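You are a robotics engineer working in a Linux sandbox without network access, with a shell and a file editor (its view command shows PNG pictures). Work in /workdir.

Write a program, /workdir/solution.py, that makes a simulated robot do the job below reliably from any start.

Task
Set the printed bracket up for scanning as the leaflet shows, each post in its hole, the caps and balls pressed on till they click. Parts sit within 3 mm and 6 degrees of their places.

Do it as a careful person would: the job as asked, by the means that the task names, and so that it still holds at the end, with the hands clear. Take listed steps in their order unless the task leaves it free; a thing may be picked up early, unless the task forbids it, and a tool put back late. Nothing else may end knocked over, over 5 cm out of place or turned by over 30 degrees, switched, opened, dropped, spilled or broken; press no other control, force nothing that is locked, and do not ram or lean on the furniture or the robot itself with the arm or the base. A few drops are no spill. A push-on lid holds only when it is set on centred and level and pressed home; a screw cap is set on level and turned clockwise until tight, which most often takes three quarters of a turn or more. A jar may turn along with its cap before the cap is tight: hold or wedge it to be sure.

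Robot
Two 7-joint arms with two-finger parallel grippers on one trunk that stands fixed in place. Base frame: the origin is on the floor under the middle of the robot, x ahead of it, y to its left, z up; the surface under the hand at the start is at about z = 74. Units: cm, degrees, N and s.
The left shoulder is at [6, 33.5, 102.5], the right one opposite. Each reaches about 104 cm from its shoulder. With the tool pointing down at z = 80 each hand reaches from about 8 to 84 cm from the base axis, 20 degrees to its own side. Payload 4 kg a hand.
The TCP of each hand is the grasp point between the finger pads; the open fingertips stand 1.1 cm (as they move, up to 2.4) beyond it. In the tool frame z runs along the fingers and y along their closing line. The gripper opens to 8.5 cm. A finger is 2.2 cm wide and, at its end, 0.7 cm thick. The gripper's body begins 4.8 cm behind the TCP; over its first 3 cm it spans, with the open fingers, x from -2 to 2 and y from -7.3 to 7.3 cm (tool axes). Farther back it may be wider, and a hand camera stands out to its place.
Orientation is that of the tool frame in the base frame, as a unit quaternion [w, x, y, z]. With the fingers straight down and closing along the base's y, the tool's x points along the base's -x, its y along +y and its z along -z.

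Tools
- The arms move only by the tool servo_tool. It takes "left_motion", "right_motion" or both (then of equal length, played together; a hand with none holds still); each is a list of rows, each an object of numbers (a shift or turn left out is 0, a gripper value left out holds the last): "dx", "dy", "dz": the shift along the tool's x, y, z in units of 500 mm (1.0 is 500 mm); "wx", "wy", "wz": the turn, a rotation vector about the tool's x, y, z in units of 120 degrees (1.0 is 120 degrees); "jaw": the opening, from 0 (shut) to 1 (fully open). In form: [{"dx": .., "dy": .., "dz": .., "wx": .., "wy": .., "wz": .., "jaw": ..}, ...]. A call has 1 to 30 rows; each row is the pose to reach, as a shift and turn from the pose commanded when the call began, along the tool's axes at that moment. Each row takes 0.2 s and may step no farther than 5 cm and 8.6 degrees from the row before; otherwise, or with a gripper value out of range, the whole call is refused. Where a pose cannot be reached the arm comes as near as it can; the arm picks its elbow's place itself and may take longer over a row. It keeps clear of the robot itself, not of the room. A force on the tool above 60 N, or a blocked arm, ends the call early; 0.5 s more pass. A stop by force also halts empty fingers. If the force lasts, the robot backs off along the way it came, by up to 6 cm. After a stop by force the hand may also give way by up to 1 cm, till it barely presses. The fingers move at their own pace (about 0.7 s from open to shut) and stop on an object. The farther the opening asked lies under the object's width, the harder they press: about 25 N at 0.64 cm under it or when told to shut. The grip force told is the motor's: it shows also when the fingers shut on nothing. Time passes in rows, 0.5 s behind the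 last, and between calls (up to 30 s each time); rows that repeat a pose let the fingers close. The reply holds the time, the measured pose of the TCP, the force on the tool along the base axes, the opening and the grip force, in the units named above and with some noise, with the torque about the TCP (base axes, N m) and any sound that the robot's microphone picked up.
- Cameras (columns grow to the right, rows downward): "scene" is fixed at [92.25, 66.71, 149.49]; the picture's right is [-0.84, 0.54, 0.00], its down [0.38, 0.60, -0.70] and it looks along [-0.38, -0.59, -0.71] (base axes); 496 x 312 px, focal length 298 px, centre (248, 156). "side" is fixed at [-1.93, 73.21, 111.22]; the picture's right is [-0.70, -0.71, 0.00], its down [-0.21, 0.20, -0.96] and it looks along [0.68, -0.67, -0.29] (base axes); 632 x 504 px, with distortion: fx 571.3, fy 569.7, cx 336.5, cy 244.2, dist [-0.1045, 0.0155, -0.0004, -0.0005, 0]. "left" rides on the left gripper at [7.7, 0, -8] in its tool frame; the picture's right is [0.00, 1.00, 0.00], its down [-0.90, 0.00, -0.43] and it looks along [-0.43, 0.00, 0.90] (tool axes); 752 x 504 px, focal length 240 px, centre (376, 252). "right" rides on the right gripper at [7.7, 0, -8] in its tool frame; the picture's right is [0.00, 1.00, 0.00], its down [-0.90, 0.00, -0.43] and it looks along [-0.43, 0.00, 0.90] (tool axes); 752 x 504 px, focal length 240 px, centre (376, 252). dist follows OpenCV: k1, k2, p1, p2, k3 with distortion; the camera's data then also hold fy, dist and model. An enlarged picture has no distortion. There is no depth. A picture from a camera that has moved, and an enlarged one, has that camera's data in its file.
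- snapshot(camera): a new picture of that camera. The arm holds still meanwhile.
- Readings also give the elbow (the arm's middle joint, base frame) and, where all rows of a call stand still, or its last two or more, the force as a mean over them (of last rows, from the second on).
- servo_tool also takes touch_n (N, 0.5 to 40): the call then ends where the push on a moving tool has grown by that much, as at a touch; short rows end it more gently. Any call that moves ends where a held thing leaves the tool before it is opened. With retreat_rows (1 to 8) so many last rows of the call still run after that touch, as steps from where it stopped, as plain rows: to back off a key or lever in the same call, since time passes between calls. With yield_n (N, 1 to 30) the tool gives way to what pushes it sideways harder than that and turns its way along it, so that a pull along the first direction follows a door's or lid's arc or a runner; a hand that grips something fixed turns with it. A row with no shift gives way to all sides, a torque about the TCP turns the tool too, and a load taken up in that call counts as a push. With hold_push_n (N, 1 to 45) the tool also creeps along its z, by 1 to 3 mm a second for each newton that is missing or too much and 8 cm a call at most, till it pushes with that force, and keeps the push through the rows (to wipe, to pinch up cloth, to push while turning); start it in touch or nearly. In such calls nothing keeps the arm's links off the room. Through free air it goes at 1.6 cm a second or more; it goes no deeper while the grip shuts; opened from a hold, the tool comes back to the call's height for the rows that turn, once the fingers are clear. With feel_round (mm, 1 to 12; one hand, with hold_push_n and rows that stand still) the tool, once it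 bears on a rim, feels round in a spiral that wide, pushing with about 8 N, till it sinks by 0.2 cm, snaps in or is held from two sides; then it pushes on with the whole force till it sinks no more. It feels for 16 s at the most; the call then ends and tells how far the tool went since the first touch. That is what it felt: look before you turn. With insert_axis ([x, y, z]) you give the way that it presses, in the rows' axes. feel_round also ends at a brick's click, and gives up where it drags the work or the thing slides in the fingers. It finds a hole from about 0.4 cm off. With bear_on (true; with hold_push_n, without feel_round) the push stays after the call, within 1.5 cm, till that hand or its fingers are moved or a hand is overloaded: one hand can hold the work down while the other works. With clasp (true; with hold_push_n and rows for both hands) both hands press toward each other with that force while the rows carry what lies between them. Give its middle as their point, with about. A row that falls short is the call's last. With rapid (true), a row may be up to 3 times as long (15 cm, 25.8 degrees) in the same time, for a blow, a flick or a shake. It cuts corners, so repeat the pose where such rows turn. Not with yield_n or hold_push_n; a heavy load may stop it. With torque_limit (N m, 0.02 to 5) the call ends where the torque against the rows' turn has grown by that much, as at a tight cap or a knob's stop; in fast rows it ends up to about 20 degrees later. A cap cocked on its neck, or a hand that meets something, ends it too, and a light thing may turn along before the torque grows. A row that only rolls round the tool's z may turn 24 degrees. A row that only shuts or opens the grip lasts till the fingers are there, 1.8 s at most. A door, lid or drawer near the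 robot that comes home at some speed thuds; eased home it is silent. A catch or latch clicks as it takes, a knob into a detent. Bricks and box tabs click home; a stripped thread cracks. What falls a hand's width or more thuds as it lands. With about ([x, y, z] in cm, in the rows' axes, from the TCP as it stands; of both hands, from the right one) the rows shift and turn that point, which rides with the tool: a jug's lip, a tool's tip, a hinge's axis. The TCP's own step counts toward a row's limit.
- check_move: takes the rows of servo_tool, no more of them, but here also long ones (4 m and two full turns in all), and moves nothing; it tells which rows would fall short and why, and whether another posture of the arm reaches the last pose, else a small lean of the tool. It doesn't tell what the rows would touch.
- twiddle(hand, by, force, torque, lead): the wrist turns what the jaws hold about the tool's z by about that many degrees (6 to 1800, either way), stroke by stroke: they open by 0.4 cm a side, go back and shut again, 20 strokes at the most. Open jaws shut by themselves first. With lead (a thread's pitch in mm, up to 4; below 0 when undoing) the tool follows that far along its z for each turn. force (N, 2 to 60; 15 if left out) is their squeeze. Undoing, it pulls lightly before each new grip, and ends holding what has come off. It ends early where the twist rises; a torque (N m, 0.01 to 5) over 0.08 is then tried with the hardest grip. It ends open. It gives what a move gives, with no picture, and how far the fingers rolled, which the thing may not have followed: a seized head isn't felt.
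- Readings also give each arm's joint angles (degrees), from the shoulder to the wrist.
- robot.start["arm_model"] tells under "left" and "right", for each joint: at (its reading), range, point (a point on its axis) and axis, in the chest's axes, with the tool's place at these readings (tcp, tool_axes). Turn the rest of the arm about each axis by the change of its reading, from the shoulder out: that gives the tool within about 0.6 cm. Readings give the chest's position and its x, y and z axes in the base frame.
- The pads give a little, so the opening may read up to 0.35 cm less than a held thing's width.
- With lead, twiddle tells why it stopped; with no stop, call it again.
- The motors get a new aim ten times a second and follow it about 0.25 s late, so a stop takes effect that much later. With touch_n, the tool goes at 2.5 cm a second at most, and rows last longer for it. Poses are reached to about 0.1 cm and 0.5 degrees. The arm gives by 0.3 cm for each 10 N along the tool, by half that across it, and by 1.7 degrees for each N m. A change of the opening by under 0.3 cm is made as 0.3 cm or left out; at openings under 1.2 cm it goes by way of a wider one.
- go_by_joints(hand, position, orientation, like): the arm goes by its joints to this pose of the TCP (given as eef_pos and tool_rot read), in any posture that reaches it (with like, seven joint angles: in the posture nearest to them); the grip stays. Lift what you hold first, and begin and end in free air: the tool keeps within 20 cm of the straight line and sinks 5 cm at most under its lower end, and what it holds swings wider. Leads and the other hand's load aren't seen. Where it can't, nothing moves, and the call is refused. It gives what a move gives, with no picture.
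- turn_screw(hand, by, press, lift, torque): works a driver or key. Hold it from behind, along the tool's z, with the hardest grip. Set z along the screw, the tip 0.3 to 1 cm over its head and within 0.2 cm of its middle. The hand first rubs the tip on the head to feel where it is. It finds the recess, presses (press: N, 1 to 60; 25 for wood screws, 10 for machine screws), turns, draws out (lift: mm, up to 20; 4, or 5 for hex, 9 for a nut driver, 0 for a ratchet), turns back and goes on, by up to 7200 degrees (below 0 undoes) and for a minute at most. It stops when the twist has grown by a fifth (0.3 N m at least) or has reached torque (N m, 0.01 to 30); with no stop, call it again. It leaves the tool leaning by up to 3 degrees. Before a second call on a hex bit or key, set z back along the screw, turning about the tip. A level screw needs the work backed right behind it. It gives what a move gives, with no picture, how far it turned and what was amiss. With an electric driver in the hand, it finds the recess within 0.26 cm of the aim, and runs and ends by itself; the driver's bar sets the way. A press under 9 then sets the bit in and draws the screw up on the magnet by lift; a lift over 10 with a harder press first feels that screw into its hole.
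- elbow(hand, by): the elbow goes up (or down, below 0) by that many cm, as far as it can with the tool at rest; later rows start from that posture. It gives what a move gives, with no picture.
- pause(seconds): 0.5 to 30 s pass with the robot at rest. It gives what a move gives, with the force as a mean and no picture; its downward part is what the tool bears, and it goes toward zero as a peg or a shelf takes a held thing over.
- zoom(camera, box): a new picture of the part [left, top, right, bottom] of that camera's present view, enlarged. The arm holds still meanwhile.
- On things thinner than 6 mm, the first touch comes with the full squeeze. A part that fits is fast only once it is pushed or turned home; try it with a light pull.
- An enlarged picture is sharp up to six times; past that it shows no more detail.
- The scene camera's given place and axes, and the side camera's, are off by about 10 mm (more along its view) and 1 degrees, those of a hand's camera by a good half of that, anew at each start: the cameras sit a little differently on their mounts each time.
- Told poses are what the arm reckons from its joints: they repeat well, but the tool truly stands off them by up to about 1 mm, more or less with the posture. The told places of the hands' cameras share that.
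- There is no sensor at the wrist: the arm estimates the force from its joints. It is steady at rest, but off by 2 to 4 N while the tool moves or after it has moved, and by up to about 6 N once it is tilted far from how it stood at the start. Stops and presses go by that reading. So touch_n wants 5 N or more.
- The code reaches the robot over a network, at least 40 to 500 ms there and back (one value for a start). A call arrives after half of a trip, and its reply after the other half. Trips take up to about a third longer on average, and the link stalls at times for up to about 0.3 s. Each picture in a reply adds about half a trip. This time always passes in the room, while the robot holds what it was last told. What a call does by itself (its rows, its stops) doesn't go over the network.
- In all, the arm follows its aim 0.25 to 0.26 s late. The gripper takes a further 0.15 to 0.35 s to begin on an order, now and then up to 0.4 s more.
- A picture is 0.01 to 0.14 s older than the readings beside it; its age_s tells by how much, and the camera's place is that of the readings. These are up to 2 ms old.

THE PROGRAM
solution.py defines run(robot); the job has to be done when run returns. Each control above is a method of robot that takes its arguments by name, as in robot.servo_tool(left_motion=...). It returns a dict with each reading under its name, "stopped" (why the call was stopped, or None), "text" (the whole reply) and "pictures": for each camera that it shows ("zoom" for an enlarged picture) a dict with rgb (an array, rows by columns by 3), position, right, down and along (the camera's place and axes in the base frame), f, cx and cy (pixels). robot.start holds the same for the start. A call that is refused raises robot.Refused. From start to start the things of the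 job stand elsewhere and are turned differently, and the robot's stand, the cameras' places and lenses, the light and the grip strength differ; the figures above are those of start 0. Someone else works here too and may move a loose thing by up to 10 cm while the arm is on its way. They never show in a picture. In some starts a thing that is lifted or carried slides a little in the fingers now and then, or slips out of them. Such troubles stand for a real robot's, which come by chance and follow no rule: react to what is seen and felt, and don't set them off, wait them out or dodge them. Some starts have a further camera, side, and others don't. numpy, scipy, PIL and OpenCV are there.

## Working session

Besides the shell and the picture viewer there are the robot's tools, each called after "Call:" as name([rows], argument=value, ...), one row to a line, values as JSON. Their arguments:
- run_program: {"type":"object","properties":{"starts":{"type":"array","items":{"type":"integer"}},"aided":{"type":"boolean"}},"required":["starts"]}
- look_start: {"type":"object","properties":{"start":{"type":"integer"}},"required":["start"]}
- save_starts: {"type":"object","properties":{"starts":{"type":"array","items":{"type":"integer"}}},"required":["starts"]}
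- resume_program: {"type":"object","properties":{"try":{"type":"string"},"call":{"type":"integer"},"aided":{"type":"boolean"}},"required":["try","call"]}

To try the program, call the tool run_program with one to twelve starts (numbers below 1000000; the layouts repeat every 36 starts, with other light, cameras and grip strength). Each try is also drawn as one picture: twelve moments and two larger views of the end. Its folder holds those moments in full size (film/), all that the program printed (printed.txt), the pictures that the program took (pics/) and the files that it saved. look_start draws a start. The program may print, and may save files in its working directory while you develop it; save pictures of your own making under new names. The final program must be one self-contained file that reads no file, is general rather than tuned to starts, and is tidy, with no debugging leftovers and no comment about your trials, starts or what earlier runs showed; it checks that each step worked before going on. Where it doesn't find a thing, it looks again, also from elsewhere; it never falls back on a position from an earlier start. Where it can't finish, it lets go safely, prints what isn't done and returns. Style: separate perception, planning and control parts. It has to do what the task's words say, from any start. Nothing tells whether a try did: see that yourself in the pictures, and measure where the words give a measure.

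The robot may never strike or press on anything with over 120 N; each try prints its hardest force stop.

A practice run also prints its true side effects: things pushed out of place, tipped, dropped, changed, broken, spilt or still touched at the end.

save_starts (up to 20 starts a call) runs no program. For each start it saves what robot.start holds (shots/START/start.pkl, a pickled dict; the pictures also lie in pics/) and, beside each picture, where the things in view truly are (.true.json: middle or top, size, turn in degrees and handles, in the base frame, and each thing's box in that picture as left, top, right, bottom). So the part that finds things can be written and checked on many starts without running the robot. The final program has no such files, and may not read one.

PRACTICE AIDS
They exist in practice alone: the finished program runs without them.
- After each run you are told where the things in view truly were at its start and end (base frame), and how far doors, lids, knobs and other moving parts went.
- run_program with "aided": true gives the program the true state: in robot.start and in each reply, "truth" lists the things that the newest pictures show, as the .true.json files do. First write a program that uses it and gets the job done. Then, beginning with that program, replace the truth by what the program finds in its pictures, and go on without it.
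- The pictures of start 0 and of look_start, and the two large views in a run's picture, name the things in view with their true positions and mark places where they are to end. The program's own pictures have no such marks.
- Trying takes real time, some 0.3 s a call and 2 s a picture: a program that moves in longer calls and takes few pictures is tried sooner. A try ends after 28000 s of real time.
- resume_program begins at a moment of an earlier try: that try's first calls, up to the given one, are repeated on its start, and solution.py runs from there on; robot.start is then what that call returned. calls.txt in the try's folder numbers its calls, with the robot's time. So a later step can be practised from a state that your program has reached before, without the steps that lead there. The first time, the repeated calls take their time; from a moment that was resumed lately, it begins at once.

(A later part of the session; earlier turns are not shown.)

```bash
cd /workdir; ls; ls src dev runs; wc -l src/*.py dev/*.py; cat mk.sh
```

```text
arm0.py
base.py
c1.py
c2.py
col.py
dbg.py
dev
dims.py
e1.py
e2.py
e3.py
kin.py
lib.py
m1.py
m2.py
m3.py
m4.py
m5.py
mk.sh
mont.py
pics
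runs
shots
solution.py
src
start0
t1.py
t2.py
t3.py
tplan.py
truth.py
tsurv.py
v
worlds.pkl
dev:
log.py
survey.py

runs:
003_start0
004_start0
005_start0
006_start0
007_start0
008_start4
008_start8

src:
a_geometry.py
b_things.py
c_view.py
d_search.py
e_plan.py
f_control.py
g_job.py
   95 src/a_geometry.py
  237 src/b_things.py
  235 src/c_view.py
  281 src/d_search.py
  250 src/e_plan.py
  120 src/f_control.py
   72 src/g_job.py
   26 dev/log.py
    9 dev/survey.py
 1325 total
#!/bin/bash
# mk.sh [dev files...]
cd /workdir; cat src/*.py "$@" > solution.py; python -c "import ast;ast.parse(open('solution.py').read())"
```

```bash
cd /workdir; cat src/a_geometry.py src/b_things.py
```

```text
"""Set a printed bracket up on a hole plate for scanning, as its leaflet shows.

The file has five parts: geometry, the things of the job, perception, planning
and control; the job itself stands at the end. Lengths are in cm, angles in
degrees, forces in N. A pose is a 4 x 4 matrix in the robot's base frame.
"""
from dataclasses import dataclass, field
from functools import cached_property, lru_cache

import cv2
import numpy as np
from scipy.optimize import least_squares
from scipy.spatial import ConvexHull, KDTree
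from scipy.spatial.transform import Rotation

# =============================================================================
# Geometry
# =============================================================================

X, Y, Z = np.eye(3)
DOWN = np.diag([-1.0, 1.0, -1.0])


def unit(v):
    return v / np.maximum(np.linalg.norm(v, axis=-1, keepdims=True), 1e-12)


def turn(axis, degrees):
    """Rotation matrix about an axis; an array of angles gives an array of matrices."""
    angle = np.radians(np.asarray(degrees, float))[..., None, None]
    k = np.cross(np.eye(3), unit(np.asarray(axis, float)))
    return np.eye(3) + np.sin(angle) * k + (1 - np.cos(angle)) * (k @ k)


def from_rotvec(degrees):
    return Rotation.from_rotvec(degrees, degrees=True).as_matrix()


def to_rotvec(matrix):
    return Rotation.from_matrix(matrix).as_rotvec(degrees=True)


def pose(position=(0, 0, 0), rotation=np.eye(3)):
    position, rotation = np.asarray(position, float), np.asarray(rotation, float)
    out = np.zeros(np.broadcast_shapes(position.shape[:-1], rotation.shape[:-2]) + (4, 4))
    out[..., :3, :3], out[..., :3, 3], out[..., 3, 3] = rotation, position, 1
    return out


def nudge(six):
    """The small pose made of a shift and a rotation vector."""
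    return pose(six[:3], from_rotvec(six[3:6]))


def inverse(frame):
    back = np.swapaxes(frame[..., :3, :3], -1, -2)
    return pose(-(back @ frame[..., :3, 3:])[..., 0], back)


def apply(frame, points):
    return np.asarray(points, float) @ frame[:3, :3].T + frame[:3, 3]


def shifted(frame, shift):
    out = np.array(frame)
    out[..., :3, 3] += shift
    return out


def angle_between(a, b):
    return np.degrees(np.arccos(np.clip(np.sum(unit(a) * unit(b), axis=-1), -1, 1)))


def heading(v):
    return np.degrees(np.arctan2(v[..., 1], v[..., 0]))


def wrap(degrees):
    return (degrees + 180) % 360 - 180


def swing(a, b):
    """The least rotation that takes direction a to direction b."""
    axis = np.cross(a, b)
    return turn(axis if np.linalg.norm(axis) > 1e-9 else np.cross(a, [0.3, 0.5, 0.8]), angle_between(a, b))


def tool_axes(yaw, pitch=0.0, roll=0.0):
    """Fingers down; at yaw 0 the camera is on the robot's side, and pitch lowers the camera."""
    return turn(Z, yaw) @ DOWN @ turn(Y, -np.asarray(pitch)) @ turn(X, roll)


def circle(radius, z=0.0, centre=(0, 0), count=32):
    a = np.linspace(0, 2 * np.pi, count, endpoint=False)
    return np.stack([centre[0] + radius * np.cos(a), centre[1] + radius * np.sin(a), np.full(count, z)], 1)


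# =============================================================================
# The things of the job
# =============================================================================

TABLE_Z = 74.0
WORK_AREA = np.array([(24.0, -66.0), (100.0, 72.0)])
PITCH = 4.2
RACK_PITCH = 4.6
PEG_LENGTH = 1.2
JAW_SPAN = 8.52
SIDES = {'left': 1, 'right': -1}


@dataclass(eq=False)
class Piece:
    """A convex piece of one material."""
    material: str
    corners: np.ndarray

    @cached_property
    def hull(self):
        return ConvexHull(self.corners)

    @cached_property
    def planes(self):
        return np.unique(self.hull.equations.round(5), axis=0)


@dataclass(eq=False)
class Mark:
    """An outline on a level face; its material lies inside it, or outside if it is a hole."""
    material: str
    outline: np.ndarray
    hole: bool = False


@dataclass(eq=False)
class Kind:
    """A kind of thing. Its z axis is up as it stands in the fixture."""
    name: str
    material: str
    pieces: list
    marks: list = field(default_factory=list)
    heart: tuple = (0, 0, 0)   # a point amid its main material
    period: float = 0          # the turn about z after which it looks the same; 0 if it is round
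    tilts: tuple = (0,)        # the tilts at which it can rest on a level top
    holes: tuple = ()          # the mouths of the holes that take pegs
    has_peg: bool = False
    width: float = 0.0         # between the fingers
    grips: tuple = ()          # the points that the middle of the pads may take
    finger_floor: float = -9   # the fingertips stay above this height
    entry: float = 0.0         # how far it goes down from first meeting its seat
    clicks: bool = False

    @cached_property
    def corners(self):
        return np.concatenate([piece.corners for piece in self.pieces])

    @cached_property
    def radius(self):
        return np.linalg.norm(self.corners - self.heart, axis=1).max()

    @cached_property
    def skin(self):
        """Points spread over the surface, for telling how near the hand comes."""
        step = np.clip(self.radius / 16, 0.35, 1.2)
        points = [self.corners]
        for piece in self.pieces:
            for a, b, c in piece.corners[piece.hull.simplices]:
                count = int(max(np.linalg.norm(b - a), np.linalg.norm(c - a), np.linalg.norm(c - b)) / step) + 1
                u, v = np.array(np.tril_indices(count + 1))[..., None] / count
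                points.append(a + u * (b - a) + v * (c - b))
        points = np.concatenate(points)
        return points[np.unique(np.round(points / step), axis=0, return_index=True)[1]]

    def resting(self, tilt):
        """Its frame as it rests at that tilt on the plane z = 0, with its heart over the origin."""
        frame = pose(rotation=turn(Y, tilt)) @ pose(-np.array(self.heart))
        return shifted(frame, -Z * apply(frame, self.corners)[:, 2].min())


@dataclass(eq=False)
class Thing:
    kind: Kind
    frame: np.ndarray

    @property
    def centre(self):
        return apply(self.frame, self.kind.heart)

    @property
    def tilt(self):
        return angle_between(self.frame[:3, 2], Z)

    @property
    def skin(self):
        return apply(self.frame, self.kind.skin)


def lathe(material, *profile, centre=(0, 0)):
    return Piece(material, np.concatenate([circle(r, z, centre) for r, z in profile]))


def box(material, low, high):
    return Piece(material, np.array(np.meshgrid(*zip(low, high)), float).reshape(3, -1).T)


def lattice(columns, rows, pitch, z):
    return [((i - (columns - 1) / 2) * pitch, (j - (rows - 1) / 2) * pitch, z)
            for j in range(rows) for i in range(columns)]


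def peg(material):
    return lathe(material, (0.4, 0), (0.5, 0.1), (0.5, PEG_LENGTH))


def stem(name, material, length, lying):
    top = length - 0.9
    return Kind(name, material,
                [peg('steel'), lathe(material, (1.0, 1.2), (1.0, 1.48)), lathe(material, (0.65, 1.48), (0.65, top)),
                 lathe('steel', (0.35, top), (0.35, length - 0.11), (0.25, length))],
                heart=(0, 0, max(2.9, top - 3)), tilts=(0, lying), has_peg=True, width=1.3,
                grips=[(0, 0, max(3.1, top - 3))], finger_floor=1.9, entry=PEG_LENGTH)


def rack(name, columns, rows):
    x, y = columns * RACK_PITCH / 2, rows * RACK_PITCH / 2
    holes = lattice(columns, rows, RACK_PITCH, 1.8)
    return Kind(name, 'dark', [box('dark', (-x, -y, 0), (x, y, 1.8))],
                [Mark('any', circle(0.6, 1.8, hole), hole=True) for hole in holes],
                heart=(0, 0, 1.8), period=180, holes=holes)


HOLES = lattice(5, 4, PITCH, 0)
STRIPE = np.array([(-10, -8.9, 0), (10, -8.9, 0), (10, -8.1, 0), (-10, -8.1, 0)])
FEET = [(-PITCH, 0), (PITCH, 0), (0, 2 * PITCH)]
BOSS = (0, 0.7)

PLATE = Kind('hole plate', 'grey', [box('grey', (-11.2, -9.2, -2), (11.2, 9.2, 0))],
             [Mark('white', circle(0.87, 0, hole)) for hole in HOLES] + [Mark('amber', STRIPE)],
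             period=360, holes=HOLES)
LEAFLET = Kind('leaflet', 'white', [Piece('white', box('white', (0, -21, 0), (0.2, 21, 30.9)).corners @ turn(Y, 30).T)],
               heart=(2.5, 0, 4.3), period=360)
WIDE_RACK = rack('wide rack', 3, 2)
LONG_RACK = rack('long rack', 4, 1)
REST_POST = Kind('rest post', 'blue',
                 [peg('steel'), lathe('blue', (1.1, 1.2), (1.1, 2.92), (1.01, 3.0)),
                  lathe('steel', (0.4, 3.0), (0.4, 4.0), (0.22, 4.2))],
                 heart=(0, 0, 2.1), tilts=(0, 90), has_peg=True, width=2.2,
                 grips=[(0, 0, 2.2)], finger_floor=1.55, entry=PEG_LENGTH)
CLAMP_POST = Kind('clamp post', 'amber',
                  [peg('amber'), lathe('amber', (0.895, 1.2), (0.895, 3.76), (0.86, 3.8)),
                   lathe('amber', (0.4, 3.8), (0.4, 5.73), (0.28, 5.85))],
                  heart=(0, 0, 2.5), tilts=(0, 90), has_peg=True, width=1.8,
                  grips=[(0, 0, 2.7)], finger_floor=1.6, entry=PEG_LENGTH)
BRACKET = Kind('bracket', 'amber',
               [Piece('amber', np.concatenate([circle(1.15, z, end) for z in (0, 0.8) for end in (BOSS, foot)]))
                for foot in FEET] + [lathe('amber', (2.11, 0), (2.11, 0.8), centre=BOSS),
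                                     lathe('amber', (2.0, 0.8), (2.0, 3.29), (1.89, 3.4), centre=BOSS)],
               [Mark('any', circle(0.46, 0.8, foot), hole=True) for foot in FEET],
               heart=(*BOSS, 0.8), period=360, width=4.0, grips=[(*BOSS, 2.4)], finger_floor=1.3, entry=1.2)
STRAP = Kind('strap', 'red', [box('red', (-5.59, -1, 0), (5.59, 1, 1))],
             [Mark('any', circle(0.49, 1, (x, 0)), hole=True) for x in (-PITCH, PITCH)],
             heart=(0, 0, 0.5), period=180, width=2.0, grips=[(x, 0, 0.5) for x in (-4.2, -3.6, 0, 3.6, 4.2)], entry=2.1)
CAP = Kind('cap', 'dark', [lathe('dark', (1.12, 0), (1.12, 1.34), (0.9, 1.58))],
           heart=(0, 0, 0.8), tilts=(0, 90, 180), width=2.2, grips=[(0, 0, 0.8)], finger_floor=0.3, entry=1.1, clicks=True)
DRUM = Kind('target drum', 'dark', [peg('steel'), lathe('dark', (1.5, 1.2), (1.5, 3.68), (1.38, 3.81))],
            [Mark('white', circle(0.9, 3.81)), Mark('white', circle(0.35, 3.81), hole=True)],
            heart=(0, 0, 2.0), tilts=(0, 90), has_peg=True, width=3.0,
            grips=[(0, 0, 2.6)], finger_floor=1.6, entry=PEG_LENGTH)
SHORT_STEM = stem('short stem', 'green', 5.1, 97)
LONG_STEM = stem('long stem', 'dark', 9.3, 93)
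BALL = Kind('ball', 'white',
            [lathe('steel', (0.905, 0), (0.905, 0.94), (0.85, 1.0)),
             lathe('white', *[(1.406 * np.sin(a), 2.19 - 1.406 * np.cos(a)) for a in np.linspace(0.55, 3.1, 16)])],
            heart=(0, 0, 2.19), tilts=(76.4, 0), width=2.8, grips=[(0, 0, 2.19)], entry=0.9, clicks=True)


@dataclass(eq=False)
class Seat:
    """A part's place: the column and row of the holes under it, and its foot's height over the plate."""
    kind: Kind
    column: float
    row: float
    height: float = -PEG_LENGTH

    def frame(self, plate):
        return plate.frame @ pose((self.column * PITCH, self.row * PITCH, self.height))


LEAFLET_STEPS = [
    [Seat(REST_POST, -1, -0.5), Seat(REST_POST, 1, -0.5), Seat(REST_POST, 0, 1.5)],
    [Seat(CLAMP_POST, -1, 0.5), Seat(CLAMP_POST, 1, 0.5)],
    [Seat(BRACKET, 0, -0.5, 1.8)],
    [Seat(STRAP, 0, 0.5, 2.6)],
    [Seat(CAP, -1, 0.5, 3.6), Seat(CAP, 1, 0.5, 3.6)],
    [Seat(DRUM, 2, 1.5)],
    [Seat(SHORT_STEM, -1, -1.5), Seat(LONG_STEM, 2, -0.5), Seat(LONG_STEM, -2, 1.5)],
    [Seat(BALL, -1, -1.5, 3.0), Seat(BALL, 2, -0.5, 7.2), Seat(BALL, -2, 1.5, 7.2)],
]
SEATS = [seat for step in LEAFLET_STEPS for seat in step]
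SURROUNDINGS = (PLATE, LEAFLET, WIDE_RACK, LONG_RACK)
PARTS = (BRACKET, STRAP, REST_POST, SHORT_STEM, CLAMP_POST, LONG_STEM, DRUM, CAP, BALL)


def fingertip(opening):
    """How far the fingertips stand beyond the TCP."""
    return np.sqrt(5.715 ** 2 - (3.757 - (8.5 - opening) / 2) ** 2) - 3.29


def finger_boxes(opening):
    """The pads, their backs and the knuckles as (low, high) corners in the tool frame."""
    tip, y = fingertip(opening), opening / 2
    one = np.array([[(-1.1, y, tip - 3.75), (1.1, y + 0.7, tip)],
                    [(-0.75, y + 0.7, tip - 3.75), (0.75, y + 1.3, tip - 0.6)],
                    [(-1.4, y, tip - 5.5), (1.4, y + 3.2, tip - 3.8)]])
    return np.concatenate([one, np.sort(one * [1, -1, 1], axis=1)])


BODY_BOXES = np.array([[(-2, -6.7, -8), (2, 6.7, -3)],          # linkage
                       [(-3, -4.3, -12), (3, 4.3, -4.8)],       # palm
                       [(-5.4, -2.5, -12), (-3, 2.5, -7.7)],    # cable block
                       [(3, -1.6, -11.2), (9.7, 1.6, -7.7)],    # camera
                       [(3, -5, -17), (8, 5, -13)],             # vision module
                       [(-4.5, -4.5, -36), (4.5, 4.5, -9.5)]])  # wrist


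@lru_cache(maxsize=None)
def hand_in_view(opening):
    """The parts of the gripper that its own camera sees."""
    pieces = [box('dark', low, high) for low, high in finger_boxes(opening)]
    root = box('dark', (-2, 0.6, -9), (2, 5.5, -7)).corners
    links = [Piece('dark', np.concatenate([pieces[i].corners, root * [1, side, 1]]))
             for i, side in ((2, 1), (5, -1))]
    return Kind('hand', 'dark', pieces + links + [box('dark', (-3.7, -2, -12), (3.7, 2, -6))])
```

```bash
cd /workdir; cat src/c_view.py src/d_search.py
```

```text
# =============================================================================
# Perception
# =============================================================================

def ramp(value, zero, one):
    return np.clip((value - zero) / (one - zero), 0, 1)


def sample(image, pixels):
    """Bilinear look-up at an array of (column, row) places."""
    grid = np.ascontiguousarray(pixels, np.float32).reshape(len(pixels), -1, 2)
    values = cv2.remap(image, grid, None, cv2.INTER_LINEAR, borderMode=cv2.BORDER_REPLICATE)
    return values.reshape(pixels.shape[:-1] + image.shape[2:])


class View:
    """A hand camera's picture, with the tool's pose and the camera's mount on the tool."""

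    def __init__(self, picture, tool, opening, mount, table_colour):
        self.rgb = np.asarray(picture['rgb'], np.float32)
        self.focal = picture['f']
        self.middle = np.array([picture['cx'], picture['cy']]) - 0.5
        self.size = np.array(self.rgb.shape[1::-1])
        self.tool = tool
        self.frame = tool @ mount
        self.hand = [Thing(hand_in_view(round(opening, 1)), tool)]
        self.table_colour = table_colour
        self._maps = {}

    @property
    def eye(self):
        return self.frame[:3, 3]

    def project(self, points):
        local = (points - self.eye) @ self.frame[:3, :3]
        return local[..., :2] / np.maximum(local[..., 2:], 0.3) * self.focal + self.middle

    def contains(self, pixels, border):
        return np.all((pixels > border) & (pixels < self.size - 1 - border), axis=-1)

    def scale(self, point):
        """Pixels to a cm at that point."""
        return self.focal / max((point - self.eye) @ self.frame[:3, 2], 1.0)

    @cached_property
    def smooth(self):
        return cv2.GaussianBlur(self.rgb, (0, 0), 0.8)

    @cached_property
    def tints(self):
        """Lightness, redness and blueness as logarithms, each against the bare table nearby."""
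        log = np.log((self.smooth + 6) / (self.table_colour + 6)).astype(np.float32)
        light, red, blue = log[..., 1], log[..., 0] - log[..., 1], log[..., 2] - log[..., 1]
        bare = ((np.abs(red) < 0.05) & (np.abs(blue) < 0.07) & (light > -0.8)).astype(np.float32)
        total, weight = (cv2.GaussianBlur(cv2.resize(a, (47, 32), interpolation=cv2.INTER_AREA), (0, 0), 3)
                         for a in (light * bare, bare))
        return light - cv2.resize(total / (weight + 0.05), tuple(map(int, self.size))), red, blue

    def likeness(self, material):
        """How much each pixel looks like the material, from 0 to 1."""
        if material not in self._maps:
            light, red, blue = self.tints
            cool = blue - red
            plain = ramp(cool, 0.6, 0.45) * ramp(np.abs(red), 0.35, 0.22) * ramp(blue, -0.3, -0.15)
            rules = {
                'blue': lambda: ramp(cool, 0.45, 0.75) * ramp(blue, 0.1, 0.3),
                'green': lambda: ramp(red, -0.22, -0.45) * ramp(blue, 0.15, 0.0),
                'red': lambda: ramp(red, 0.3, 0.55) * ramp(blue, -0.5, -0.25),
                'amber': lambda: ramp(blue, -0.17, -0.4) * ramp(red, -0.12, -0.02),
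                'dark': lambda: ramp(light - cool, -0.6, -0.95) * plain,
                'white': lambda: ramp(cool + 0.3 * light, 0.08, 0.2) * ramp(light, -0.25, 0.0) * plain,
                'steel': lambda: ramp(cool, 0.05, 0.14) * ramp(light, -0.85, -0.55) * plain,
                'grey': lambda: ramp(cool, 0.1, 0.22) * plain,
                'table': lambda: ramp(np.abs(cool), 0.16, 0.09) * ramp(np.abs(red), 0.12, 0.07) * ramp(light, -1.1, -0.8),
                'any': lambda: np.zeros_like(light),
            }
            self._maps[material] = rules[material]().astype(np.float32)
        return self._maps[material]

    def open_area(self, things):
        """A mask that is 1 where neither the hand nor any of these things shows."""
        mask = np.ones(self.size[::-1], np.uint8)
        for thing in [*things, *self.hand]:
            for piece in thing.kind.pieces:
                points = apply(thing.frame, piece.corners)
                if ((points - self.eye) @ self.frame[:3, 2]).max() > 1:
                    pixels = np.clip(self.project(points), -30000, 30000)
                    cv2.fillConvexPoly(mask, cv2.convexHull(np.round(pixels).astype(np.int32)), 0)
        return cv2.erode(mask, np.ones((5, 5), np.uint8), borderValue=0).astype(np.float32)


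@dataclass
class Edges:
    """Points on a thing's outlines as one view shows them; the normals point away from their material."""
    points: np.ndarray
    normals: np.ndarray
    materials: np.ndarray

    def __getitem__(self, keep):
        return Edges(self.points[keep], self.normals[keep], self.materials[keep])


def first_hit(piece, frame, eye, targets):
    """Where the rays from the eye enter the piece, as a share of the way to their targets."""
    local = inverse(frame)
    origin = apply(local, eye)
    slope = (apply(local, targets) - origin) @ piece.planes[:, :3].T
    slope[np.abs(slope) < 1e-9] = 1e-9
    cross = -(piece.planes[:, :3] @ origin + piece.planes[:, 3]) / slope
    enter = np.where(slope < 0, cross, 0).max(1)
    leave = np.where(slope > 0, cross, np.inf).min(1)
    return np.where(enter < leave, enter, np.inf)


def trace(loop, pixels, spacing):
    """Points about a spacing apart along a closed outline, and the outward normals in the picture."""
    run = np.roll(pixels, -1, 0) - pixels
    length = np.clip(np.linalg.norm(run, axis=1), 1e-6, 600)
    ends = np.cumsum(length)
    count = int(np.clip(ends[-1] / spacing, 8, 160))
    along = (np.arange(count) + 0.5) * ends[-1] / count
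    i = np.searchsorted(ends, along)
    share = (1 - (ends[i] - along) / length[i])[:, None]
    sense = np.sign(np.sum(pixels[:, 0] * run[:, 1] - pixels[:, 1] * run[:, 0]))
    return loop[i] * (1 - share) + np.roll(loop, -1, 0)[i] * share, sense * unit(run[i])[:, ::-1] * [1, -1]


def visible_edges(thing, view, blockers=(), spacing=4.0, border=3):
    """The outlines of a thing that neither it nor the blockers hide, in its own frame."""
    kind, frame = thing.kind, thing.frame
    parts = []
    for index, piece in enumerate(kind.pieces):
        pixels = view.project(apply(frame, piece.corners))
        hull = cv2.convexHull(pixels.astype(np.float32), returnPoints=False)[:, 0]
        parts.append((*trace(piece.corners[hull], pixels[hull], spacing), piece.material, index))
    for mark in kind.marks:
        if apply(inverse(frame), view.eye)[2] > mark.outline[0, 2] + 1.5:
            points, normals = trace(mark.outline, view.project(apply(frame, mark.outline)), spacing)
            parts.append((points, -normals if mark.hole else normals, mark.material, -1))
    counts = [len(part[0]) for part in parts]
    edges = Edges(np.concatenate([part[0] for part in parts]), np.concatenate([part[1] for part in parts]),
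                  np.repeat([part[2] for part in parts], counts))
    owner = np.repeat([part[3] for part in parts], counts)
    world = apply(frame, edges.points)
    beside = world + 0.04 * edges.normals @ view.frame[:3, :2].T
    in_front = 1 - 0.15 / np.linalg.norm(world - view.eye, axis=1)
    keep = view.contains(view.project(world), border) & ((world - view.eye) @ view.frame[:3, 2] > 2)
    for index, piece in enumerate(kind.pieces):
        if len(parts) > 1:
            hit = first_hit(piece, frame, view.eye, beside)
            same = (edges.materials == piece.material) & (owner >= 0)
            keep &= (owner == index) | ~((hit < in_front) | (same & np.isfinite(hit)))
    for other in blockers:
        sight = unit(other.centre - view.eye)
        near = keep & (np.linalg.norm(np.cross(unit(world - view.eye), sight), axis=1)
                       * np.linalg.norm(other.centre - view.eye) < other.kind.radius + 0.2)
        for piece in other.kind.pieces if near.any() else ():
            keep[near] &= first_hit(piece, other.frame, view.eye, beside[near]) > in_front[near]
    return edges[keep]


def contrast(view, edges, pixels, offset):
    """How much more each edge's material shows inside it than outside; pixels may have leading axes."""
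    out = np.zeros(pixels.shape[:-1], np.float32)
    for material in np.unique(edges.materials):
        of = edges.materials == material
        likeness, step = view.likeness(material), offset * edges.normals[of]
        out[..., of] = sample(likeness, pixels[..., of, :] - step) - sample(likeness, pixels[..., of, :] + step)
    return out


def match_edges(view, edges, frame, reach):
    """For each edge point, the place across it where the picture changes as it should, and a weight."""
    pixels = view.project(apply(frame, edges.points))
    steps = np.arange(-reach - 2, reach + 2.01, 0.5)
    line = pixels[None] + steps[:, None, None] * edges.normals
    colour = sample(view.smooth, line)
    change = np.zeros(line.shape[:2])
    change[1:-1] = np.linalg.norm(colour[2:] - colour[:-2], axis=2)
    fitting = np.maximum(contrast(view, edges, line, 2.5), np.where(np.isin(edges.materials, ('any', 'steel', 'white')), 0.3, 0.05))
    merit = np.sqrt(change) * fitting * np.exp(-0.5 * (steps[:, None] / (1.2 * reach)) ** 2)
    best, each = merit[4:-4].argmax(0) + 4, np.arange(len(pixels))
    window = best + np.arange(-2, 3)[:, None]
    best = window[change[window, each].argmax(0), each]
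    left, peak, right = (change[best + k, each] for k in (-2, 0, 2))
    bend = 2 * peak - left - right
    shift = steps[best] + np.clip(0.5 * (right - left) / np.maximum(bend, 1e-3), -1, 1)
    weight = ramp(peak, 3, 12) * ramp(fitting[best, each], 0, 0.5) * (bend > 0)
    return np.sum(pixels * edges.normals, axis=1) + shift, weight


def fit(thing, views, axes, spread, blockers=(), reaches=(7, 4, 2.5, 2)):
    """Move a thing so that its outlines meet the pictures' edges.

    spread: how far it may be off along and about the given axes. Returns the thing and
    the share of its outlines that the pictures bear out.
    """
    anchor = pose(thing.centre, axes)
    local = inverse(anchor) @ thing.frame
    free = np.flatnonzero(spread)
    basis = np.diag(np.asarray(spread, float))[:, free]
    state, support = np.zeros(len(free)), 0.0

    def place(values):
        return anchor @ nudge(basis @ values) @ local

    for reach in reaches:
        now = Thing(thing.kind, place(state))
        found = []
        for view in views:
            edges = visible_edges(now, view, [*blockers, *view.hand])
            if len(edges.points):
                found.append((view, edges, *match_edges(view, edges, now.frame, reach)))
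        if not found:
            return now, 0.0
        weight = np.concatenate([item[3] for item in found])

        def misses(values):
            frame = place(values)
            return np.concatenate([np.sum(v.project(apply(frame, e.points)) * e.normals, axis=1) - goal
                                   for v, e, goal, _ in found])

        miss = misses(state)
        slopes = np.stack([(misses(state + 0.01 * step) - miss) / 0.01 for step in np.eye(len(free))], 1)
        change = np.zeros(len(free))
        for tolerance in np.array([1, 0.5, 0.3, 0.2, 0.2]) * reach:
            trust = 0.5 * weight / (1 + ((miss + slopes @ change) / tolerance) ** 2) ** 2
            change = -np.linalg.solve(slopes.T @ (trust[:, None] * slopes) + np.eye(len(free)),
                                      slopes.T @ (trust * miss) + state)
        state = state + change
        counted = np.where(np.isin(np.concatenate([item[1].materials for item in found]), ('any', 'steel')), 0.3, 1.0)
        support = np.sum(counted * (weight > 0.3) * (np.abs(miss + slopes @ change) < 1.3)) / (counted.sum() + 5)
    return Thing(thing.kind, place(state)), support


def outline_contrast(kind, frame, shifts, views, masks):
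    """For each shift of the frame, how much the kind's colours start at its outlines, and how many points tell."""
    total, count = np.zeros((2, len(shifts)))
    for view, mask in zip(views, masks):
        scale = view.scale(apply(frame, kind.heart))
        edges = visible_edges(Thing(kind, frame), view, spacing=max(3.0, 0.07 * kind.radius * scale), border=-200)
        edges = edges[edges.materials != 'any']
        if len(edges.points):
            pixels = view.project(apply(frame, edges.points) + shifts[:, None])
            weight = sample(mask, pixels) * np.where(edges.materials == kind.material, 1.0, 0.5)
            offset = max(1.5, scale * np.clip(0.05 * kind.radius, 0.2, 0.45))
            total += np.sum(weight * contrast(view, edges, pixels, offset), axis=1)
            count += weight.sum(1)
    return total, count + 6


def outline_score(thing, views, masks):
    total, count = outline_contrast(thing.kind, thing.frame, np.zeros((1, 3)), views, masks)
    return max(total[0] / count[0], 0.0)


def grid_about(span, step):
    """Level shifts up to a span, which may differ along x and y."""
    ticks = [np.arange(-n, n + 1) * step for n in np.round(np.ones(2) * span / step)]
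    return np.stack(np.meshgrid(*ticks, [0.0]), -1).reshape(-1, 3)


def best_nearby(thing, span, yaws, views, masks):
    """The thing at the level shift and the turn about its heart that the views bear out best."""
    shifts = grid_about(span, np.clip(thing.kind.radius / 16, 0.2, 0.7))
    options = []
    for yaw in yaws:
        turned = pose(thing.centre, turn(Z, yaw)) @ shifted(thing.frame, -thing.centre)
        total, count = outline_contrast(thing.kind, turned, shifts, views, masks)
        evidence = total - 0.15 * count
        options.append((evidence.max(), shifted(turned, shifts[evidence.argmax()])))
    return Thing(thing.kind, max(options, key=lambda option: option[0])[1])


def share_seen(material, points, views, masks):
    """For a grid of points, the summed likeness to the material and the number of views that show each."""
    votes, count = np.zeros((2,) + points.shape[:2], np.float32)
    for view, mask in zip(views, masks):
        pixels = view.project(points)
        shown = sample(mask, pixels)
        votes += shown * sample(view.likeness(material), pixels)
        count += shown
    return votes, count


def blur(image, width):
    return cv2.GaussianBlur(image, (0, 0), width)


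def yaws_of(kind, tilt):
    if kind is LEAFLET:
        return np.arange(-15, 16, 3)
    period = kind.period if tilt % 180 == 0 else 360
    return np.arange(0, period or 1, 6 if kind.radius > 5 else 20)


def settle(thing, views, blockers):
    """Fit a thing that rests on a level top."""
    may_turn = thing.kind.period > 0 or 20 < thing.tilt < 160
    near = [view for view in views if view.scale(thing.centre) > 25]
    reaches = (16, 10, 6, 4, 2.5, 2) if near else (6, 4, 2.5, 2)
    return fit(thing, views, np.eye(3), [0.5, 0.5, 0.03, 0, 0, 6 * may_turn], blockers, reaches)


def face_stripe(plate, views):
    """The plate, turned round if its stripe shows on the other side."""
    def stripe_seen(frame):
        band = [[(x, y, 0) for x in np.linspace(-9, 9, 19)] for y in np.linspace(-9.7, -7.3, 9)]
        return sum(sample(view.likeness('amber') * view.open_area([]), view.project(apply(frame, band))).max(0).sum()
                   for view in views)
    return Thing(PLATE, max(plate.frame, plate.frame @ pose(rotation=turn(Z, 180)), key=stripe_seen))


class World:
    """What is known of the table: the things that stand loose on it, and the parts already seated."""

    def __init__(self, loose=(), seated=()):
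        self.loose = list(loose)
        self.seated = list(seated)

    def without(self, thing):
        return World([other for other in self.loose if other is not thing], self.seated)

    def all_of(self, kind):
        return [thing for thing in self.loose if thing.kind is kind]

    @property
    def plate(self):
        return next(iter(self.all_of(PLATE)), None)

    def things(self):
        return self.loose + [Thing(seat.kind, seat.frame(self.plate)) for seat in self.seated if self.plate]

    def missing(self, kind):
        due = 1 if kind in SURROUNDINGS else sum(seat.kind is kind and seat not in self.seated for seat in SEATS)
        return due - len(self.all_of(kind))

    def floor(self, points):
        """The height of the table, plate or rack under each point."""
        height = np.full(points.shape[:-1], TABLE_Z)
        for block in self.loose:
            if block.kind.holes:
                extent = block.kind.corners.max(0)
                inside = np.all(np.abs(apply(inverse(block.frame), points)[..., :2]) < extent[:2], axis=-1)
                height[inside] = apply(block.frame, extent)[2]
        return height

    def masks(self, kind, views):
        """For each view, where no known thing could be taken for this kind."""
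        alike = [thing for thing in self.things() if thing.kind is LEAFLET or thing.kind.material == kind.material
                 or (thing.kind is DRUM and kind is BALL)]
        return [view.open_area(alike) for view in views]

    def seeds(self, kind, tilt, views, masks):
        """Frames at which the views agree on a patch of the kind's material, each with how far it may be off."""
        resting = kind.resting(tilt)
        if kind is LEAFLET:
            return [(shifted(resting, (86, 0, TABLE_Z)), np.array([10, 26]))]
        size = np.linalg.norm(apply(resting, kind.corners)[:, :2], axis=1).max() / 2
        step = np.clip(size / 4, 0.3, 1.0)
        floor = np.stack(np.meshgrid(*[np.arange(a, b, step) for a, b in WORK_AREA.T], [TABLE_Z]), -1)[:, :, 0]
        on_table = True
        if kind in PARTS:
            floor[..., 2] = self.floor(floor)
            votes, count = share_seen('table', floor, views, [view.open_area(self.things()) for view in views])
            on_table = blur(votes, 5 / step) >= 0.65 * blur(count, 5 / step)
        votes, count = share_seen(kind.material, floor + apply(resting, kind.heart), views, masks)
        share = votes / (count + 0.3)
        patch = blur(share, size / step) - 0.5 * blur(share, 2.5 * size / step)
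        peaks = (patch == cv2.dilate(patch, np.ones((7, 7)))) & (patch > 0.04) & on_table
        order = np.argsort(-patch[peaks])[:self.missing(kind) + (2 if size > 2 else 5)]
        seeds = [(shifted(resting, point), 0.6 + 0.8 * size) for point in floor[peaks][order]]
        if kind is LONG_STEM and tilt == 0:
            seeds += [(pose(apply(block.frame, hole) - PEG_LENGTH * Z), 0.2)
                      for block in self.all_of(LONG_RACK) for hole in block.kind.holes]
        return seeds

    def candidates(self, kind, tilt, views):
        """Things of this kind that the views may show at this tilt, each with a merit from 0 to 1."""
        masks = self.masks(kind, views)
        found = []
        for frame, span in self.seeds(kind, tilt, views, masks):
            thing = Thing(kind, frame)
            around = thing.centre + grid_about(span, np.min(span) / 2)
            worth = [min(view.scale(thing.centre), 15) * sample(mask, view.project(around)[None]).mean() ** 2
                     for view, mask in zip(views, masks)]
            chosen = [i for i in np.argsort(worth)[::-1][:8 if kind is LEAFLET else 4] if worth[i] > 0.2]
            some, their_masks = [views[i] for i in chosen], [masks[i] for i in chosen]
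            thing = best_nearby(thing, span, yaws_of(kind, tilt), some, their_masks)
            if outline_score(thing, some, their_masks) > 0.1:
                found.append(self.appraise(face_stripe(thing, some) if kind is PLATE else thing, some, their_masks))
        return found

    def appraise(self, thing, views, masks):
        """Fit a thing to the views; its merit joins how well colours and edges bear it out."""
        thing, support = settle(thing, views, self.things())
        return np.sqrt(outline_score(thing, views, masks) * support), thing

    def search(self, views, kinds=SURROUNDINGS + PARTS):
        """Look in the views for every thing of these kinds whose place is not known."""
        for kind in kinds:
            found = []
            for tilt in kind.tilts:
                if len(apart([item for item in found if item[0] > SURE])) < self.missing(kind):
                    found += self.candidates(kind, tilt, views)
            self.loose += apart([item for item in found if item[0] > LIKELY])[:max(self.missing(kind), 0)]

    def refind(self, thing, view):
        """Bring a loose thing's pose up to date from a view; forget it and return False if it is gone."""
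        others = self.without(thing)
        masks = others.masks(thing.kind, [view])
        yaws = np.arange(0, 360, 15) if thing.kind is BALL and thing.tilt > 20 else [0]
        merit, seen = others.appraise(best_nearby(thing, 0.8, yaws, [view], masks), [view], masks)
        if merit > LIKELY:
            thing.frame = seen.frame
        else:
            self.loose.remove(thing)
        return merit > LIKELY

    def update(self, view):
        """Check every loose thing that a wide view shows well, and search for those that have moved."""
        for thing in list(self.loose):
            others = [other for other in self.things() if other.kind is not PLATE
                      and np.linalg.norm(other.centre - view.eye) < np.linalg.norm(thing.centre - view.eye)]
            shown = sample(view.open_area(others), view.project(thing.skin)[None]).mean()
            if thing.kind is not LEAFLET and shown > (0.6 if thing.kind is PLATE else 0.85) and view.scale(thing.centre) > 7:
                self.refind(thing, view)
        self.search([view])


SURE, LIKELY = 0.6, 0.35


def apart(found):
    """The things among (merit, thing) pairs that overlap no better one, the best first."""
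    kept = []
    for _, thing in sorted(found, key=lambda item: -item[0]):
        if all(np.linalg.norm((thing.centre - other.centre)[:2]) > 0.7 * thing.kind.radius for other in kept):
            kept.append(thing)
    return kept


def sight_holes(view, plate):
    """The plate's holes that a view shows and their places in the picture, found with a rough camera pose."""
    mask = view.open_area([])
    seen = best_nearby(plate, 4.2, (-3, 0, 3), [view], [mask])
    seen, _ = fit(seen, [view], np.eye(3), [1, 1, 1, 0, 0, 2], reaches=(10, 7, 5, 3))
    seen, support = fit(seen, [view], np.eye(3), [0.5, 0.5, 0.5, 1, 1, 1], reaches=(3, 2, 2))
    pixels = view.project(apply(seen.frame, HOLES))
    shown = (sample(mask, pixels[None])[0] > 0.9) & (support > 0.7)
    return np.array(HOLES)[shown], pixels[shown]


def remount(views, mount):
    for view in views:
        view.frame = view.tool @ mount


def calibrate(views, told):
    """From one hand's views, two of them over the plate: the camera's true mount and the plate, or None."""
    guesses = []
    for depth in (0, -1.6, 1.6):
        mount = told @ pose(depth * Z)
        remount(views, mount)
        guesses += [(*found, mount) for view in views[:2] for found in World().candidates(PLATE, 0, [view])]
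    if not guesses:
        return None
    _, plate, rough = max(guesses, key=lambda guess: guess[0])
    remount(views, rough)
    sightings = [(view, *sight_holes(view, plate)) for view in views]
    sightings = [sighting for sighting in sightings if len(sighting[1]) >= 10]
    spread = np.array([1.0] * 3 + [0.8] * 3 + [2, 2, 0.03, 0.05, 0.05, 3])

    def unpack(values):
        return rough @ nudge(values[:6] * spread[:6]), plate.frame @ nudge(values[6:] * spread[6:])

    def misses(values):
        mount, frame = unpack(values)
        rows = [values]
        for view, holes, pixels in sightings:
            as_seen = apply(view.frame @ inverse(view.tool @ mount) @ frame, holes)
            rows.append((view.project(as_seen) - pixels).ravel() / (0.1 * view.scale(plate.centre)))
        return np.concatenate(rows)

    solution = least_squares(misses, np.zeros(12), loss='soft_l1')
    if len(sightings) < 3 or np.std(solution.fun[12:]) > 1:
        return None
    mount, frame = unpack(solution.x)
    remount(views, mount)
    return mount, Thing(PLATE, frame)


def find_in_hand(held, view, blockers):
    """Fit a held part, which may have slid or turned in the plane of the pads; None if it doesn't show."""
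    kind, axes = held.kind, view.tool[:3, :3]
    pivot = apply(view.tool, (0, 0, fingertip(kind.width) - 1.1))
    shifts = grid_about(1.5, 0.15)[:, [0, 2, 1]] @ axes.T
    mask = view.open_area([])
    starts = []
    for angle in range(-24, 25, 6):
        turned = pose(pivot, turn(axes[:, 1], angle)) @ shifted(held.frame, -pivot)
        scores = np.divide(*outline_contrast(kind, turned, shifts, [view], [mask])) - 0.03 * np.linalg.norm(shifts, axis=1)
        starts.append((scores.max() - 0.002 * abs(angle), shifted(turned, shifts[scores.argmax()])))
    slid = max(starts, key=lambda item: item[0])[1]
    fits = [fit(Thing(kind, frame), [view], axes, spread, blockers, reaches=(20, 14, 9, 6, 4, 2.5, 2))
            for frame, spread in ((held.frame, [0.1, 0.1, 0.1, 1, 2, 2]), (slid, [0.3, 0.1, 0.3, 1, 6, 3]))]
    thing, support = fits[1] if fits[1][1] > fits[0][1] + 0.05 else fits[0]
    return thing if support > 0.3 else None


def find_plate_nearby(plate, view, blockers):
    """Fit the plate in a close view; None if it is not about where it was."""
    seen, support = fit(plate, [view], np.eye(3), [0.3, 0.3, 0.1, 0.1, 0.1, 0.5], blockers, reaches=(20, 12, 7, 4, 2.5, 2))
    return seen if support > 0.45 else None
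```

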